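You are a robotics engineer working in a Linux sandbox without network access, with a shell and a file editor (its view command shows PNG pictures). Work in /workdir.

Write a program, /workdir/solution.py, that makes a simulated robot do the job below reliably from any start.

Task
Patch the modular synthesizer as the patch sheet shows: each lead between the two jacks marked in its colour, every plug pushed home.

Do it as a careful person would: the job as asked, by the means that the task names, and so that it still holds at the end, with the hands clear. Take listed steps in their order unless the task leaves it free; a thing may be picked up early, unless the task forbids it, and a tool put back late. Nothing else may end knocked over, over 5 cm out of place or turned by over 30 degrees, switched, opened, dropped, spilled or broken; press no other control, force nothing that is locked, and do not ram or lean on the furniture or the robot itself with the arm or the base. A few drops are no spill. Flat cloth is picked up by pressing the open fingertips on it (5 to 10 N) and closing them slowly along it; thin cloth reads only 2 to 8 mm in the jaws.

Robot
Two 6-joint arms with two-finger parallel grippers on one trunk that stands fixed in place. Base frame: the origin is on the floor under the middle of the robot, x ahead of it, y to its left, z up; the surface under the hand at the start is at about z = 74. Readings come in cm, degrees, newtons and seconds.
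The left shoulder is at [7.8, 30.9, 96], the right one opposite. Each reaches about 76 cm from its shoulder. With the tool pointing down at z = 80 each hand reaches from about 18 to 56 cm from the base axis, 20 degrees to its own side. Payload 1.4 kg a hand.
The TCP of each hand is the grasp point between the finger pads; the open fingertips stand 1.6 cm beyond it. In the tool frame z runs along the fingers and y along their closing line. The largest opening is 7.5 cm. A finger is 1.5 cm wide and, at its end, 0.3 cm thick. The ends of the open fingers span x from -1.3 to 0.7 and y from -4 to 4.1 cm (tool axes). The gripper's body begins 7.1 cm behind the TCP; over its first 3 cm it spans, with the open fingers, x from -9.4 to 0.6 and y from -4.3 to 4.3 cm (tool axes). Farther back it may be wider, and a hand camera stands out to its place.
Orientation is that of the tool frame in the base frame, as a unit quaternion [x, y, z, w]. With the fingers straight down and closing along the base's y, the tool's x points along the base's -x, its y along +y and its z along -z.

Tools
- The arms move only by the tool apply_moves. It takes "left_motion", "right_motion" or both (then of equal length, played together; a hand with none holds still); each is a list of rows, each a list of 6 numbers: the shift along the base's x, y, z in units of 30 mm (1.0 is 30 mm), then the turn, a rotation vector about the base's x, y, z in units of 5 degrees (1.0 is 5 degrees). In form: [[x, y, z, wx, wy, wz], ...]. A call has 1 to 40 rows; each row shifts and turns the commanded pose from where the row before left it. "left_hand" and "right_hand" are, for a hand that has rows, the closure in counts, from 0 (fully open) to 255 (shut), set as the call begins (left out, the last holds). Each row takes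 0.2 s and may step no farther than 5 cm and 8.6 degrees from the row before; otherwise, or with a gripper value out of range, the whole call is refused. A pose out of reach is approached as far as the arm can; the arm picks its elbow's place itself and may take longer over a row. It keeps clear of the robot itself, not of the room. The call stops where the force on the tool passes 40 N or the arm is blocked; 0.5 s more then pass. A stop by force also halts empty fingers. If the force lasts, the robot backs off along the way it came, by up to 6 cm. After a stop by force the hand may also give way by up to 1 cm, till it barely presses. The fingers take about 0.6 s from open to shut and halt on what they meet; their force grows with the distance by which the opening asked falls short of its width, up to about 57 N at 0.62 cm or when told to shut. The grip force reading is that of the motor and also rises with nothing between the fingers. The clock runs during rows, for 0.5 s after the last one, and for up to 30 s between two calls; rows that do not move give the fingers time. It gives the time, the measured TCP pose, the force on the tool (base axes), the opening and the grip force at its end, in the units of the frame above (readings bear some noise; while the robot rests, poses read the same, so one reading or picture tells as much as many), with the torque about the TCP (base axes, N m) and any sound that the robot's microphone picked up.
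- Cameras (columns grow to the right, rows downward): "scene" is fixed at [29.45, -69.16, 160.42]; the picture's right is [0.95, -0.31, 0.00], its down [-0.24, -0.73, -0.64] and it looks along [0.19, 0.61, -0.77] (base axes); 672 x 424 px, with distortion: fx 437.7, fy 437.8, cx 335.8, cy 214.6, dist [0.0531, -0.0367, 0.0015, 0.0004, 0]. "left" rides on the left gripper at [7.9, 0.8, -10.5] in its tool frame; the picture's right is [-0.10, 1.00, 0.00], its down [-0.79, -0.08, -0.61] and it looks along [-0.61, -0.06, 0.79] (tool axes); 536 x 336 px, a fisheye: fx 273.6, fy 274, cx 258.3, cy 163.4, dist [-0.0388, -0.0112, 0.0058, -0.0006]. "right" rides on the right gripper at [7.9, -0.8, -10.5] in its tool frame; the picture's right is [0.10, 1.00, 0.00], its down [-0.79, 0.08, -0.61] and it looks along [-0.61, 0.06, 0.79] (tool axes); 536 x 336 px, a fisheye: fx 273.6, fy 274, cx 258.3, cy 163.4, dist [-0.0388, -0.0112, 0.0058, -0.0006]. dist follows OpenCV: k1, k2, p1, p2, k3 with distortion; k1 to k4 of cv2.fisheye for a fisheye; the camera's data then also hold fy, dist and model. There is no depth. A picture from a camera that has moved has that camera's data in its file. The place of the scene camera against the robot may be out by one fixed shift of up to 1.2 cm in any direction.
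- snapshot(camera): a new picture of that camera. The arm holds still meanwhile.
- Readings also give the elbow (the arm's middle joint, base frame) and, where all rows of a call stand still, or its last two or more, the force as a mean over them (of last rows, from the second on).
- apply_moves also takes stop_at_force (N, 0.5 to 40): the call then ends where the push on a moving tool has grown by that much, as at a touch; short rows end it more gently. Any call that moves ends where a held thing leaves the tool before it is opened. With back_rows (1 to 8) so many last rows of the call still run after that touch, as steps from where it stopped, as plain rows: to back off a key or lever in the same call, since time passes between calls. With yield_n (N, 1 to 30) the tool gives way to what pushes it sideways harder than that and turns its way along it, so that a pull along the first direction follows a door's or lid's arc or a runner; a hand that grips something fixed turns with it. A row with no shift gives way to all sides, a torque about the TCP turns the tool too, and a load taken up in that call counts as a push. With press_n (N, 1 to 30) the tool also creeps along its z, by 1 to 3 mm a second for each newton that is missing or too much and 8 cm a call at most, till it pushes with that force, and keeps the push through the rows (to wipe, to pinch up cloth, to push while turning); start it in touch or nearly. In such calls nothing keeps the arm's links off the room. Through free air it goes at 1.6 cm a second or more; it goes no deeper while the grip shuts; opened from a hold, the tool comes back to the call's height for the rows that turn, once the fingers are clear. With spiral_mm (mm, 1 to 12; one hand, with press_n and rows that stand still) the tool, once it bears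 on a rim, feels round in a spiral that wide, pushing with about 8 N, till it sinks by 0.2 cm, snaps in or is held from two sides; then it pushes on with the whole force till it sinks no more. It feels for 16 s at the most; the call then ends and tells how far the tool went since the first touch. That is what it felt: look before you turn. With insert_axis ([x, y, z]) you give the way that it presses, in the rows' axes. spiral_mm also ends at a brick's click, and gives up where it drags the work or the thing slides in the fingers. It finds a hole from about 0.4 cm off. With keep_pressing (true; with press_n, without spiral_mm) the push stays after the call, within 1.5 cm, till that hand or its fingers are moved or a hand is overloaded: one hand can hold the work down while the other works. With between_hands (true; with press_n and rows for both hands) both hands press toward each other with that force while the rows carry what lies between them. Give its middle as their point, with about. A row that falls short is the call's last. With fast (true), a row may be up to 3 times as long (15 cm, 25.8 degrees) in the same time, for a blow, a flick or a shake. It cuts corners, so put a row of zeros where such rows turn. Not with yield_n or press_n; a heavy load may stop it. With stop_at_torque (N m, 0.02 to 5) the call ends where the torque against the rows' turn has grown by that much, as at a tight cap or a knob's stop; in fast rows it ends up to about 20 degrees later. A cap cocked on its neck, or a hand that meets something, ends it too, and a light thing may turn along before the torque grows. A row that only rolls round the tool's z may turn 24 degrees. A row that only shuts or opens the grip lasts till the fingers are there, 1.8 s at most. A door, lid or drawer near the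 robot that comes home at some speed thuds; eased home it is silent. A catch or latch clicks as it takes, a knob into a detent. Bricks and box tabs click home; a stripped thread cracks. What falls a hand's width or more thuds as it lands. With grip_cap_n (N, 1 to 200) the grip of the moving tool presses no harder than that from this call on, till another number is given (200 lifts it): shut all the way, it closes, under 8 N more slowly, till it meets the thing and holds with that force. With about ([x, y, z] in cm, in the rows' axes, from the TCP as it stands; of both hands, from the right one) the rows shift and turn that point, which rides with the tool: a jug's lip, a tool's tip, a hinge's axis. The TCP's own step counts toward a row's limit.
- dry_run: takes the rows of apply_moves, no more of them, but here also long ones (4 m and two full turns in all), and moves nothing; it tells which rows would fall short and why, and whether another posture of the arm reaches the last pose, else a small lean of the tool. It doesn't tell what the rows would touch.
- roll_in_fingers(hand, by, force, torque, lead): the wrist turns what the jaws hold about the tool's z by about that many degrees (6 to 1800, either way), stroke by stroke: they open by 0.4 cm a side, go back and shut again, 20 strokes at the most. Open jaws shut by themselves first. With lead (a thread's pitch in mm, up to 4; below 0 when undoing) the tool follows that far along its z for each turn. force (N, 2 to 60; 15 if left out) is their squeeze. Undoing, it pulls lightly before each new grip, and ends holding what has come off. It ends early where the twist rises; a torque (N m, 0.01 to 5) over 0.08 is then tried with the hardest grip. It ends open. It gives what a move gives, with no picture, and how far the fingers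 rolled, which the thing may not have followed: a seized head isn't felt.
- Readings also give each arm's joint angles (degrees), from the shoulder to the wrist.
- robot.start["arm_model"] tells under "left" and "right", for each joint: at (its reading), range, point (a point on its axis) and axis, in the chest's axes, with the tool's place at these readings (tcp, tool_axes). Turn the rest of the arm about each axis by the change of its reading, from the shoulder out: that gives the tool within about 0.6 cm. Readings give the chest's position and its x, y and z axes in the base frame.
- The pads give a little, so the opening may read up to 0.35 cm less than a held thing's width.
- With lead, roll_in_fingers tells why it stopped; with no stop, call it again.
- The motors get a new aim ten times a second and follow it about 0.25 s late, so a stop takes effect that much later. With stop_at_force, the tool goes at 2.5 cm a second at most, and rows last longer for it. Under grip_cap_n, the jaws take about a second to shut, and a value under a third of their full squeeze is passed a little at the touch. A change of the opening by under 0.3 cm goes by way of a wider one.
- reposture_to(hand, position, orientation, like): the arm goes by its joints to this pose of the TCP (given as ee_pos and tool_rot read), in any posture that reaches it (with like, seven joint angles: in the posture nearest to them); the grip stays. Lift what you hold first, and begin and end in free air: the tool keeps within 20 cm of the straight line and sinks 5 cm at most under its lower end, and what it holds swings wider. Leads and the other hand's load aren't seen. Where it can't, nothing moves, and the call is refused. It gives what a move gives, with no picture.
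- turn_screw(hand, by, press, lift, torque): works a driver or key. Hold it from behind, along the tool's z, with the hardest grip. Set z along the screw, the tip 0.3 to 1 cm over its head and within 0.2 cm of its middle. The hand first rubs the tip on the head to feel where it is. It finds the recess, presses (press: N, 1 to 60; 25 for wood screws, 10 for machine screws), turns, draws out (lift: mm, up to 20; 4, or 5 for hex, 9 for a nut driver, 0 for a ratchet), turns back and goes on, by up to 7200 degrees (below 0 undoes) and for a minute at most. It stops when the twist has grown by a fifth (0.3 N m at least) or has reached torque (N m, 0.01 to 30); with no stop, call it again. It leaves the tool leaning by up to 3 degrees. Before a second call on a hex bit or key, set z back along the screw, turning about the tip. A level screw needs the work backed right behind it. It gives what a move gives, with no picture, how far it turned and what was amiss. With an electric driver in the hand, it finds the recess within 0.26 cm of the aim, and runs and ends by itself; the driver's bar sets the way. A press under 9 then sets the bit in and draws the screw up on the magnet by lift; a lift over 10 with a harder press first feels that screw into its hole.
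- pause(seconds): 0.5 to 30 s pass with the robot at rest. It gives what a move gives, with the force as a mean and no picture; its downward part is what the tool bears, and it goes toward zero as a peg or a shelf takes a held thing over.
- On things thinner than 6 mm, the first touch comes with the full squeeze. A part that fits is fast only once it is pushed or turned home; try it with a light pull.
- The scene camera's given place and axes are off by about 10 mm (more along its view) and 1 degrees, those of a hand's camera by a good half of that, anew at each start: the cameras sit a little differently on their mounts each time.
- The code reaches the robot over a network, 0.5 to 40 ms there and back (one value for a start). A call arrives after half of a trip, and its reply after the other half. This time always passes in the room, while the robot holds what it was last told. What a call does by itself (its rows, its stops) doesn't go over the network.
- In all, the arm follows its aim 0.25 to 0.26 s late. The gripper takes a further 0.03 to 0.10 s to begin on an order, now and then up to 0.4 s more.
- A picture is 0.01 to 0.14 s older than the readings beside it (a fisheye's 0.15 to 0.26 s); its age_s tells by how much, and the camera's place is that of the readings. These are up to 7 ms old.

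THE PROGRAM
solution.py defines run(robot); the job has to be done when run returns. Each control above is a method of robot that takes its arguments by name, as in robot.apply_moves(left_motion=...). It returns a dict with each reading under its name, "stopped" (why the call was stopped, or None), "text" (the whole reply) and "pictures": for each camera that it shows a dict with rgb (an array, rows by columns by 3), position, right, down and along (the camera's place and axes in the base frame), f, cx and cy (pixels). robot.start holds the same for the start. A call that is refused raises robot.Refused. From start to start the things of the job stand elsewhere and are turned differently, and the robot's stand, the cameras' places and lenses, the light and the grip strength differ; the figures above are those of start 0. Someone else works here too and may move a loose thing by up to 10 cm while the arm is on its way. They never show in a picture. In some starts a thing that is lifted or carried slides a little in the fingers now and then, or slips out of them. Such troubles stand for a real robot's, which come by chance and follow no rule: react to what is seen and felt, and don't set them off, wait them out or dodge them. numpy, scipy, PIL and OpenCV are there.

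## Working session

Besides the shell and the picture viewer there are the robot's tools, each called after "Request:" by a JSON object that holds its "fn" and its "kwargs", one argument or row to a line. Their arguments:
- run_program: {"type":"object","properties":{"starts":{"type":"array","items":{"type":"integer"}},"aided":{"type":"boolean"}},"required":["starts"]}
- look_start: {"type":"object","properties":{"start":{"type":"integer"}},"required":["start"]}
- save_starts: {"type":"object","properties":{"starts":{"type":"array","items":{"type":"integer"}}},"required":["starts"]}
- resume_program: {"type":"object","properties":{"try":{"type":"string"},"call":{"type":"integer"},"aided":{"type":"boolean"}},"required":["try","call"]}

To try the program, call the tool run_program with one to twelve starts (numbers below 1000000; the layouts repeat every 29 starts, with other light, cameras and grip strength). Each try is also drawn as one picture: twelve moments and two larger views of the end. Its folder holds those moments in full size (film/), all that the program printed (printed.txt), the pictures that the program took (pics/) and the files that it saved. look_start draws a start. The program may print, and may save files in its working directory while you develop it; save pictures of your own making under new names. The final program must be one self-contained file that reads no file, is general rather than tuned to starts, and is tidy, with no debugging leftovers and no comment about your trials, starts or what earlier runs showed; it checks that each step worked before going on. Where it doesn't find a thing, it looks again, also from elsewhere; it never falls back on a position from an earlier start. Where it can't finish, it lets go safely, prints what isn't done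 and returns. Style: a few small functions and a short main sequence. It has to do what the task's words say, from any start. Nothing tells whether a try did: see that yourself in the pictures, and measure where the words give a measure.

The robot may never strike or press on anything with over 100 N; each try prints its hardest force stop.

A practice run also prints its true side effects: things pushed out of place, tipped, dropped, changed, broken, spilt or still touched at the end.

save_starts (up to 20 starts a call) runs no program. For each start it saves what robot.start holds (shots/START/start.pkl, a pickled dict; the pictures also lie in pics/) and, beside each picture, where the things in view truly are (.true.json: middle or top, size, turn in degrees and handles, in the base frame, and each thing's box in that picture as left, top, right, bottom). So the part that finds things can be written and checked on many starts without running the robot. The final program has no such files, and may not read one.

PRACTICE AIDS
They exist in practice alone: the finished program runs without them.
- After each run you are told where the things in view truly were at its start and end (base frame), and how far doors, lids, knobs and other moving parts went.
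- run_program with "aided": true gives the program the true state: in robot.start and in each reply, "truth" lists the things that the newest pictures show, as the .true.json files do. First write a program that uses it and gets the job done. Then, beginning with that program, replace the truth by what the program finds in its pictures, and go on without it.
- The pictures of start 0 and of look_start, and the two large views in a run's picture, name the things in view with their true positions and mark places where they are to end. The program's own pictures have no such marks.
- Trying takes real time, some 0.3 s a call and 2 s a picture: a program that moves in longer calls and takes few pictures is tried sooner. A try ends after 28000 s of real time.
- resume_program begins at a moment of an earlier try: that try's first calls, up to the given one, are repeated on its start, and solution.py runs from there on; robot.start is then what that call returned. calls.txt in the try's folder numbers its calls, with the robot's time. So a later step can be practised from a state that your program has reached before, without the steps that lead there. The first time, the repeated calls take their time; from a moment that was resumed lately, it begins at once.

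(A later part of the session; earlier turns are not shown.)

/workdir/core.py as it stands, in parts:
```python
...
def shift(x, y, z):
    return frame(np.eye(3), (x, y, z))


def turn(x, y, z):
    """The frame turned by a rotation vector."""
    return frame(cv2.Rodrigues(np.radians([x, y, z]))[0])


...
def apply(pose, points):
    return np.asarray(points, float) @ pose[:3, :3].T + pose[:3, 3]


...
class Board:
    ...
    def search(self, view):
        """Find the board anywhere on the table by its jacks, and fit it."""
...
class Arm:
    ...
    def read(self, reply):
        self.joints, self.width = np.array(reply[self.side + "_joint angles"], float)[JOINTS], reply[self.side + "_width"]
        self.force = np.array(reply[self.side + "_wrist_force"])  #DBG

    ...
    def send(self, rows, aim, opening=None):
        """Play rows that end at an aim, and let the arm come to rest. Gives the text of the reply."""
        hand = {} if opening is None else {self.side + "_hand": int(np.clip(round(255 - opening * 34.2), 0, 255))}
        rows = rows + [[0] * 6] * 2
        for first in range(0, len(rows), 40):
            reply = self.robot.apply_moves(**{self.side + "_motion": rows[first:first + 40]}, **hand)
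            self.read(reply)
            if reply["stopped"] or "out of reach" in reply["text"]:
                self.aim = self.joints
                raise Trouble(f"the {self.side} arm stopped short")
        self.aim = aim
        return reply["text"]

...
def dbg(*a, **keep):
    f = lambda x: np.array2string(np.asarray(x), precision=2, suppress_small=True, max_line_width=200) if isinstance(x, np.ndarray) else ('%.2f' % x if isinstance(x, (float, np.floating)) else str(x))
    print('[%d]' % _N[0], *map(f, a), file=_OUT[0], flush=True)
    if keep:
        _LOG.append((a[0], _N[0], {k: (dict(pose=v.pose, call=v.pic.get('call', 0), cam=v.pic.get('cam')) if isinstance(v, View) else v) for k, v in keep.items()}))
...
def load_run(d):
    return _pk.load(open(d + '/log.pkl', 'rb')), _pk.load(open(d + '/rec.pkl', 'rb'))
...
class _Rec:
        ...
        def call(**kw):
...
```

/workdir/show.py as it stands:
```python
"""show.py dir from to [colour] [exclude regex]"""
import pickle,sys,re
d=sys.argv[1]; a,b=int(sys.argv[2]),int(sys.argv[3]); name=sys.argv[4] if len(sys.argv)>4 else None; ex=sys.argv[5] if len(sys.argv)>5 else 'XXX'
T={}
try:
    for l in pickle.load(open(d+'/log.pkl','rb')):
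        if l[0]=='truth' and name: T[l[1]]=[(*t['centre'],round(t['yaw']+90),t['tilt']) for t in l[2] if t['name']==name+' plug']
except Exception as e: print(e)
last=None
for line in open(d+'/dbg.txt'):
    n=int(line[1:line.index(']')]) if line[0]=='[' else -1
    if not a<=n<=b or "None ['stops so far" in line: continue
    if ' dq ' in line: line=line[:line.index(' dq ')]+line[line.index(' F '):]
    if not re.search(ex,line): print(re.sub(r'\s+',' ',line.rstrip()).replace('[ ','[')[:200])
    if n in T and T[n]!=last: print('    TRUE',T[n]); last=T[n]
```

Request:
{"fn": "run_program", "kwargs": {
  "starts": [0,1,2,3,4,5],
  "aided": true
}}

```text
start 0: the program ran to its end; ended at 799 s after 532 calls; force stops 5, the hardest at 40 N; side effects: none; picture: runs/017_start0/film.png
truly, at the start (base frame, cm): red patch lead middle [36.5, 34.0, 75.2]; red plug middle [51.1, 36.1, 75.6], turned -90.0 degrees; red plug middle [51.1, 31.9, 75.6], turned -90.0 degrees; blue patch lead middle [34.8, -25.9, 75.2]; blue plug middle [49.3, -23.3, 75.6], turned -88.0 degrees; blue plug middle [49.5, -27.5, 75.6], turned -88.0 degrees; yellow patch lead middle [36.5, 25.6, 75.2]; yellow plug middle [51.1, 27.7, 75.6], turned -90.0 degrees; green patch lead middle [36.5, 42.4, 75.2]; green plug middle [51.1, 44.5, 75.6], turned -90.0 degrees; green plug middle [51.1, 40.3, 75.6], turned -90.0 degrees; purple patch lead middle [35.5, -42.7, 75.2]; purple plug middle [50.0, -40.0, 75.6], turned -88.0 degrees; purple plug middle [50.1, -44.2, 75.6], turned -88.0 degrees; orange patch lead middle [35.1, -34.3, 75.2]; orange plug middle [49.6, -31.7, 75.6], turned -88.0 degrees
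truly, at the end (base frame, cm): red patch lead middle [28.7, 21.2, 75.3]; red plug middle [36.7, 8.7, 76.8], turned 43.0 degrees; red plug middle [35.9, 9.7, 75.1], turned 15.0 degrees; blue patch lead middle [30.6, -9.6, 81.9]; blue plug middle [41.1, -19.5, 74.7], turned -113.0 degrees; blue plug middle [43.8, -6.7, 83.4], turned -100.0 degrees; yellow patch lead middle [35.1, 1.9, 77.1]; yellow plug middle [38.7, 17.1, 74.7], turned -19.0 degrees; yellow plug middle [41.0, 8.0, 80.7], turned -96.0 degrees; green patch lead middle [33.9, 10.9, 80.1]; green plug middle [40.8, 29.5, 75.6], turned -25.0 degrees; green plug middle [44.4, 2.0, 83.4], turned -82.0 degrees; purple patch lead middle [28.4, -7.3, 85.2]; purple plug middle [39.6, -12.2, 80.8], turned -95.0 degrees; purple plug middle [40.2, -3.6, 80.7], turned -138.0 degrees; orange patch lead middle [35.1, -34.3, 75.2]
the right arm stopped short
the left arm stopped short
the right arm stopped short
the left arm stopped short
the right arm stopped short
the right arm stopped short
the right arm stopped short
the right arm stopped short
the red plug does not find its jack
the left arm stopped short
the red plug does not find its jack
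the red plug does not find its jack
the red plug did not stay in its jack
the right arm cannot reach [36. 22. 94.]
the right arm cannot reach [36. 22. 94.]
5 plugs are home
real time 1587 s, cpu 50 s

start 1: the program ran to its end; ended at 461 s after 285 calls; force stops 3, the hardest at 40 N; side effects: none; picture: runs/017_start1/film.png
truly, at the start (base frame, cm): red patch lead middle [36.9, 54.9, 75.2]; red plug middle [51.6, 56.1, 75.6], turned -93.0 degrees; red plug middle [51.3, 51.9, 75.6], turned -93.0 degrees; blue patch lead middle [38.4, -5.4, 75.2]; blue plug middle [53.0, -3.6, 75.6], turned -91.0 degrees; blue plug middle [52.9, -7.8, 75.6], turned -91.0 degrees; yellow patch lead middle [36.4, 46.5, 75.2]; yellow plug middle [51.1, 47.7, 75.6], turned -93.0 degrees; yellow plug middle [50.8, 43.6, 75.6], turned -93.0 degrees; green patch lead middle [37.3, 63.3, 75.2]; green plug middle [52.0, 64.5, 75.6], turned -93.0 degrees; green plug middle [51.8, 60.3, 75.6], turned -93.0 degrees; purple patch lead middle [38.0, -22.2, 75.2]; purple plug middle [52.7, -20.4, 75.6], turned -91.0 degrees; purple plug middle [52.6, -24.6, 75.6], turned -91.0 degrees; orange patch lead middle [38.2, -13.8, 75.2]
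truly, at the end (base frame, cm): red patch lead middle [32.4, 34.8, 80.9]; red plug middle [42.2, 48.9, 75.6], turned -45.0 degrees; red plug middle [44.7, 30.7, 83.4], turned -57.0 degrees; blue patch lead middle [32.6, 8.6, 80.9]; blue plug middle [44.1, 13.3, 83.4], turned -89.0 degrees; blue plug middle [45.2, -2.2, 75.6], turned -119.0 degrees; yellow patch lead middle [34.9, 37.9, 78.0]; yellow plug middle [51.4, 48.3, 75.6], turned -65.0 degrees; yellow plug middle [40.8, 27.9, 80.7], turned -91.0 degrees; green patch lead middle [35.1, 33.0, 81.6]; green plug middle [46.4, 48.8, 75.6], turned -41.0 degrees; green plug middle [44.4, 22.0, 83.4], turned -67.0 degrees; purple patch lead middle [29.4, 12.7, 83.1]; purple plug middle [40.4, 16.3, 80.7], turned -16.0 degrees; purple plug middle [40.2, 7.6, 80.7], turned -68.0 degrees; orange patch lead middle [38.2, -13.1, 75.2]
the left arm stopped short
the left arm stopped short
the left arm stopped short
the left arm stopped short
6 plugs are home
real time 796 s, cpu 28 s

start 2: the program ran to its end; ended at 498 s after 300 calls; force stops 2, the hardest at 40 N; side effects: none; picture: runs/017_start2/film.png
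truly, at the start (base frame, cm): red patch lead middle [28.2, 48.4, 75.2]; red plug middle [42.7, 51.1, 75.6], turned -88.0 degrees; red plug middle [42.9, 46.9, 75.6], turned -88.0 degrees; blue patch lead middle [26.8, -12.9, 75.2]; blue plug middle [41.1, -9.3, 75.6], turned -84.0 degrees; blue plug middle [41.5, -13.5, 75.6], turned -84.0 degrees; yellow patch lead middle [28.5, 40.0, 75.2]; yellow plug middle [43.0, 42.7, 75.6], turned -88.0 degrees; yellow plug middle [43.2, 38.5, 75.6], turned -88.0 degrees; green patch lead middle [27.9, 56.8, 75.2]; green plug middle [42.4, 59.5, 75.6], turned -88.0 degrees; green plug middle [42.6, 55.3, 75.6], turned -88.0 degrees; purple patch lead middle [28.4, -29.6, 75.2]; purple plug middle [42.8, -26.1, 75.6], turned -84.0 degrees; purple plug middle [43.2, -30.2, 75.6], turned -84.0 degrees; orange patch lead middle [27.6, -21.3, 75.2]
truly, at the end (base frame, cm): red patch lead middle [22.5, 27.9, 88.4]; red plug middle [34.1, 24.6, 83.4], turned -34.0 degrees; red plug middle [34.4, 30.4, 83.4], turned -100.0 degrees; blue patch lead middle [24.6, -2.6, 82.7]; blue plug middle [33.3, 7.3, 83.4], turned -101.0 degrees; blue plug middle [39.3, -11.9, 75.6], turned -116.0 degrees; yellow patch lead middle [26.5, 32.8, 78.7]; yellow plug middle [43.5, 44.2, 75.6], turned -58.0 degrees; yellow plug middle [30.3, 21.9, 80.7], turned -97.0 degrees; green patch lead middle [22.0, 15.1, 89.2]; green plug middle [33.6, 13.0, 83.4], turned -122.0 degrees; green plug middle [33.7, 15.9, 83.4], turned -97.0 degrees; purple patch lead middle [23.9, -10.1, 78.8]; purple plug middle [38.2, -24.0, 75.6], turned 41.0 degrees; purple plug middle [29.2, 1.6, 80.7], turned -99.0 degrees; orange patch lead middle [27.6, -20.8,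 75.2]
the right arm stopped short
the left arm cannot reach [ 34. -19.  95.]
the left arm cannot reach [ 34. -19.  95.]
the left arm stopped short
7 plugs are home
real time 953 s, cpu 30 s

start 3: the program crashed; ended at 212 s after 143 calls; force stops 1, the hardest at 40 N; side effects: none; picture: runs/017_start3/film.png
truly, at the start (base frame, cm): red patch lead middle [26.5, 59.0, 75.2]; red plug middle [41.1, 61.1, 75.6], turned -90.0 degrees; red plug middle [41.1, 56.9, 75.6], turned -90.0 degrees; blue patch lead middle [27.9, -4.2, 75.2]; blue plug middle [41.9, 0.5, 75.6], turned -80.0 degrees; blue plug middle [42.6, -3.7, 75.6], turned -80.0 degrees; yellow patch lead middle [26.5, 50.6, 75.2]; yellow plug middle [41.1, 52.7, 75.6], turned -90.0 degrees; yellow plug middle [41.1, 48.5, 75.6], turned -90.0 degrees; green patch lead middle [26.5, 67.4, 75.2]; green plug middle [41.1, 69.5, 75.6], turned -90.0 degrees; green plug middle [41.1, 65.3, 75.6], turned -90.0 degrees; purple patch lead middle [30.9, -20.7, 75.2]; purple plug middle [44.9, -16.1, 75.6], turned -80.0 degrees; purple plug middle [45.6, -20.2, 75.6], turned -80.0 degrees; orange patch lead middle [29.4, -12.5, 75.2]
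truly, at the end (base frame, cm): red patch lead middle [26.5, 59.0, 75.2]; red plug middle [41.1, 61.1, 75.6], turned -90.0 degrees; red plug middle [41.1, 56.9, 75.6], turned -90.0 degrees; blue patch lead middle [27.9, -4.2, 75.2]; blue plug middle [41.9, 0.5, 75.6], turned -80.0 degrees; blue plug middle [42.6, -3.7, 75.6], turned -80.0 degrees; yellow patch lead middle [26.3, 41.7, 78.4]; yellow plug middle [41.7, 53.8, 75.6], turned -59.0 degrees; yellow plug middle [32.9, 31.8, 80.7], turned -90.0 degrees; green patch lead middle [26.5, 67.4, 75.2]; green plug middle [41.1, 69.5, 75.6], turned -90.0 degrees; green plug middle [41.1, 65.3, 75.6], turned -90.0 degrees; purple patch lead middle [28.0, -2.4, 75.8]; purple plug middle [44.2, -13.3, 75.7], turned 67.0 degrees; purple plug middle [28.9, 16.6, 75.1], turned -173.0 degrees; orange patch lead middle [29.4, -12.2, 75.2]
the left arm cannot reach [ 36. -17.  95.]
the left arm cannot reach [ 36. -17.  95.]
the right arm stopped short
the purple plug does not find its jack
real time 367 s, cpu 15 s
Traceback (most recent call last):
  File "solution.py", line 825, in patch_lead
    push_home(bench, arm, colour, jack, insert(bench, arm, colour, jack, roll))
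                                        ~~~~~~^^^^^^^^^^^^^^^^^^^^^^^^^^^^^^^^
  File "solution.py", line 783, in insert
    raise Trouble(f"the {colour} plug does not find its jack")
<run_path>.Trouble: the purple plug does not find its jack

During handling of the above exception, another exception occurred:

Traceback (most recent call last):
  File "solution.py", line 906, in run
    try: _run(_Rec(robot))
         ~~~~^^^^^^^^^^^^^
  File "solution.py", line 852, in run
    patch_lead(bench, colour, patch[colour], 1 if places.get(colour, 1) > 0 else -1)
    ~~~~~~~~~~^^^^^^^^^^^^^^^^^^^^^^^^^^^^^^^^^^^^^^^^^^^^^^^^^^^^^^^^^^^^^^^^^^^^^^
  File "solution.py", line 833, in patch_lead
    arm.move(shift(-4, 0, max(98 - arm.pose[2, 3], 0)) @ arm.pose)
    ~~~~~~~~^^^^^^^^^^^^^^^^^^^^^^^^^^^^^^^^^^^^^^^^^^^^^^^^^^^^^^
  File "solution.py", line 518, in move
    raise Trouble(f"the {self.side} arm cannot reach {pose[:3, 3].round()}")
<run_path>.Trouble: the right arm cannot reach [27. 11. 98.]

start 4: the program ran to its end; ended at 554 s after 362 calls; force stops 4, the hardest at 40 N; side effects: none; picture: runs/017_start4/film.png
truly, at the start (base frame, cm): red patch lead middle [36.5, 44.0, 75.2]; red plug middle [51.1, 46.1, 75.6], turned -90.0 degrees; red plug middle [51.1, 41.9, 75.6], turned -90.0 degrees; blue patch lead middle [40.0, -15.4, 75.2]; blue plug middle [54.6, -13.1, 75.6], turned -89.0 degrees; blue plug middle [54.7, -17.3, 75.6], turned -89.0 degrees; yellow patch lead middle [36.5, 35.6, 75.2]; yellow plug middle [51.1, 37.7, 75.6], turned -90.0 degrees; yellow plug middle [51.1, 33.5, 75.6], turned -90.0 degrees; green patch lead middle [36.5, 52.4, 75.2]; green plug middle [51.1, 54.5, 75.6], turned -90.0 degrees; green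 plug middle [51.1, 50.3, 75.6], turned -90.0 degrees; purple patch lead middle [40.2, -32.2, 75.2]; purple plug middle [54.8, -29.9, 75.6], turned -89.0 degrees; purple plug middle [54.9, -34.1, 75.6], turned -89.0 degrees; orange patch lead middle [40.1, -23.8, 75.2]
truly, at the end (base frame, cm): red patch lead middle [37.0, 29.7, 79.2]; red plug middle [45.0, 26.6, 83.4], turned -95.0 degrees; red plug middle [51.2, 39.2, 75.6], turned -51.0 degrees; blue patch lead middle [32.8, -0.8, 81.1]; blue plug middle [43.8, 3.4, 84.6], turned -105.0 degrees; blue plug middle [45.3, -12.1, 75.6], turned -119.0 degrees; yellow patch lead middle [30.5, 22.8, 78.4]; yellow plug middle [43.0, 34.5, 75.6], turned -52.0 degrees; yellow plug middle [41.1, 18.0, 80.7], turned -90.0 degrees; green patch lead middle [32.8, 10.6, 88.3]; green plug middle [44.8, 9.2, 83.4], turned -40.0 degrees; green plug middle [44.8, 12.1, 83.4], turned -95.0 degrees; purple patch lead middle [30.3, 2.6, 82.7]; purple plug middle [41.0, 6.3, 80.7], turned 7.0 degrees; purple plug middle [40.9, -2.3, 80.7], turned -93.0 degrees; orange patch lead middle [40.1, -23.5, 75.2]
the left arm stopped short
the left arm stopped short
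the right arm stopped short
the right arm stopped short
the right arm stopped short
the left arm stopped short
the left arm stopped short
6 plugs are home
real time 991 s, cpu 32 s

start 5: the program ran to its end; ended at 637 s after 372 calls; force stops 9, the hardest at 40 N; side effects: none; picture: runs/017_start5/film.png
truly, at the start (base frame, cm): red patch lead middle [30.6, 48.9, 75.2]; red plug middle [45.2, 51.0, 75.6], turned -90.0 degrees; red plug middle [45.2, 46.8, 75.6], turned -90.0 degrees; blue patch lead middle [33.3, -11.1, 75.2]; blue plug middle [47.8, -8.6, 75.6], turned -88.0 degrees; blue plug middle [47.9, -12.8, 75.6], turned -88.0 degrees; yellow patch lead middle [30.6, 40.5, 75.2]; yellow plug middle [45.2, 42.6, 75.6], turned -90.0 degrees; yellow plug middle [45.2, 38.4, 75.6], turned -90.0 degrees; green patch lead middle [30.6, 57.3, 75.2]; green plug middle [45.2, 59.4, 75.6], turned -90.0 degrees; green plug middle [45.2, 55.2, 75.6], turned -90.0 degrees; purple patch lead middle [33.8, -27.9, 75.2]; purple plug middle [48.3, -25.4, 75.6], turned -88.0 degrees; purple plug middle [48.5, -29.5, 75.6], turned -88.0 degrees; orange patch lead middle [33.5, -19.5, 75.2]
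truly, at the end (base frame, cm): red patch lead middle [34.6, 25.8, 88.1]; red plug middle [46.3, 24.7, 83.4], turned -9.0 degrees; red plug middle [45.9, 30.4, 83.4], turned -65.0 degrees; blue patch lead middle [37.1, 16.5, 88.5]; blue plug middle [47.5, 7.3, 83.4], turned -66.0 degrees; blue plug middle [46.1, 27.5, 83.4], turned -86.0 degrees; yellow patch lead middle [31.6, 16.4, 86.1]; yellow plug middle [43.4, 12.8, 80.7], turned -48.0 degrees; yellow plug middle [42.8, 21.5, 80.7], turned -88.0 degrees; green patch lead middle [35.1, 14.6, 88.3]; green plug middle [47.1, 13.1, 83.4], turned -43.0 degrees; green plug middle [46.9, 16.0, 83.4], turned -77.0 degrees; purple patch lead middle [33.8, -27.9, 75.2]; purple plug middle [48.3, -25.4, 75.6], turned -88.0 degrees; purple plug middle [48.5, -29.6, 75.6], turned -88.0 degrees; orange patch lead middle [37.4, -2.8, 80.5]
the right arm stopped short
the right arm stopped short
the right arm stopped short
the right arm stopped short
no loose purple plug is to be seen
the left arm stopped short
the right arm stopped short
the right arm stopped short
the right arm stopped short
the left arm stopped short
the left arm stopped short
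8 plugs are home
real time 1103 s, cpu 37 s
```

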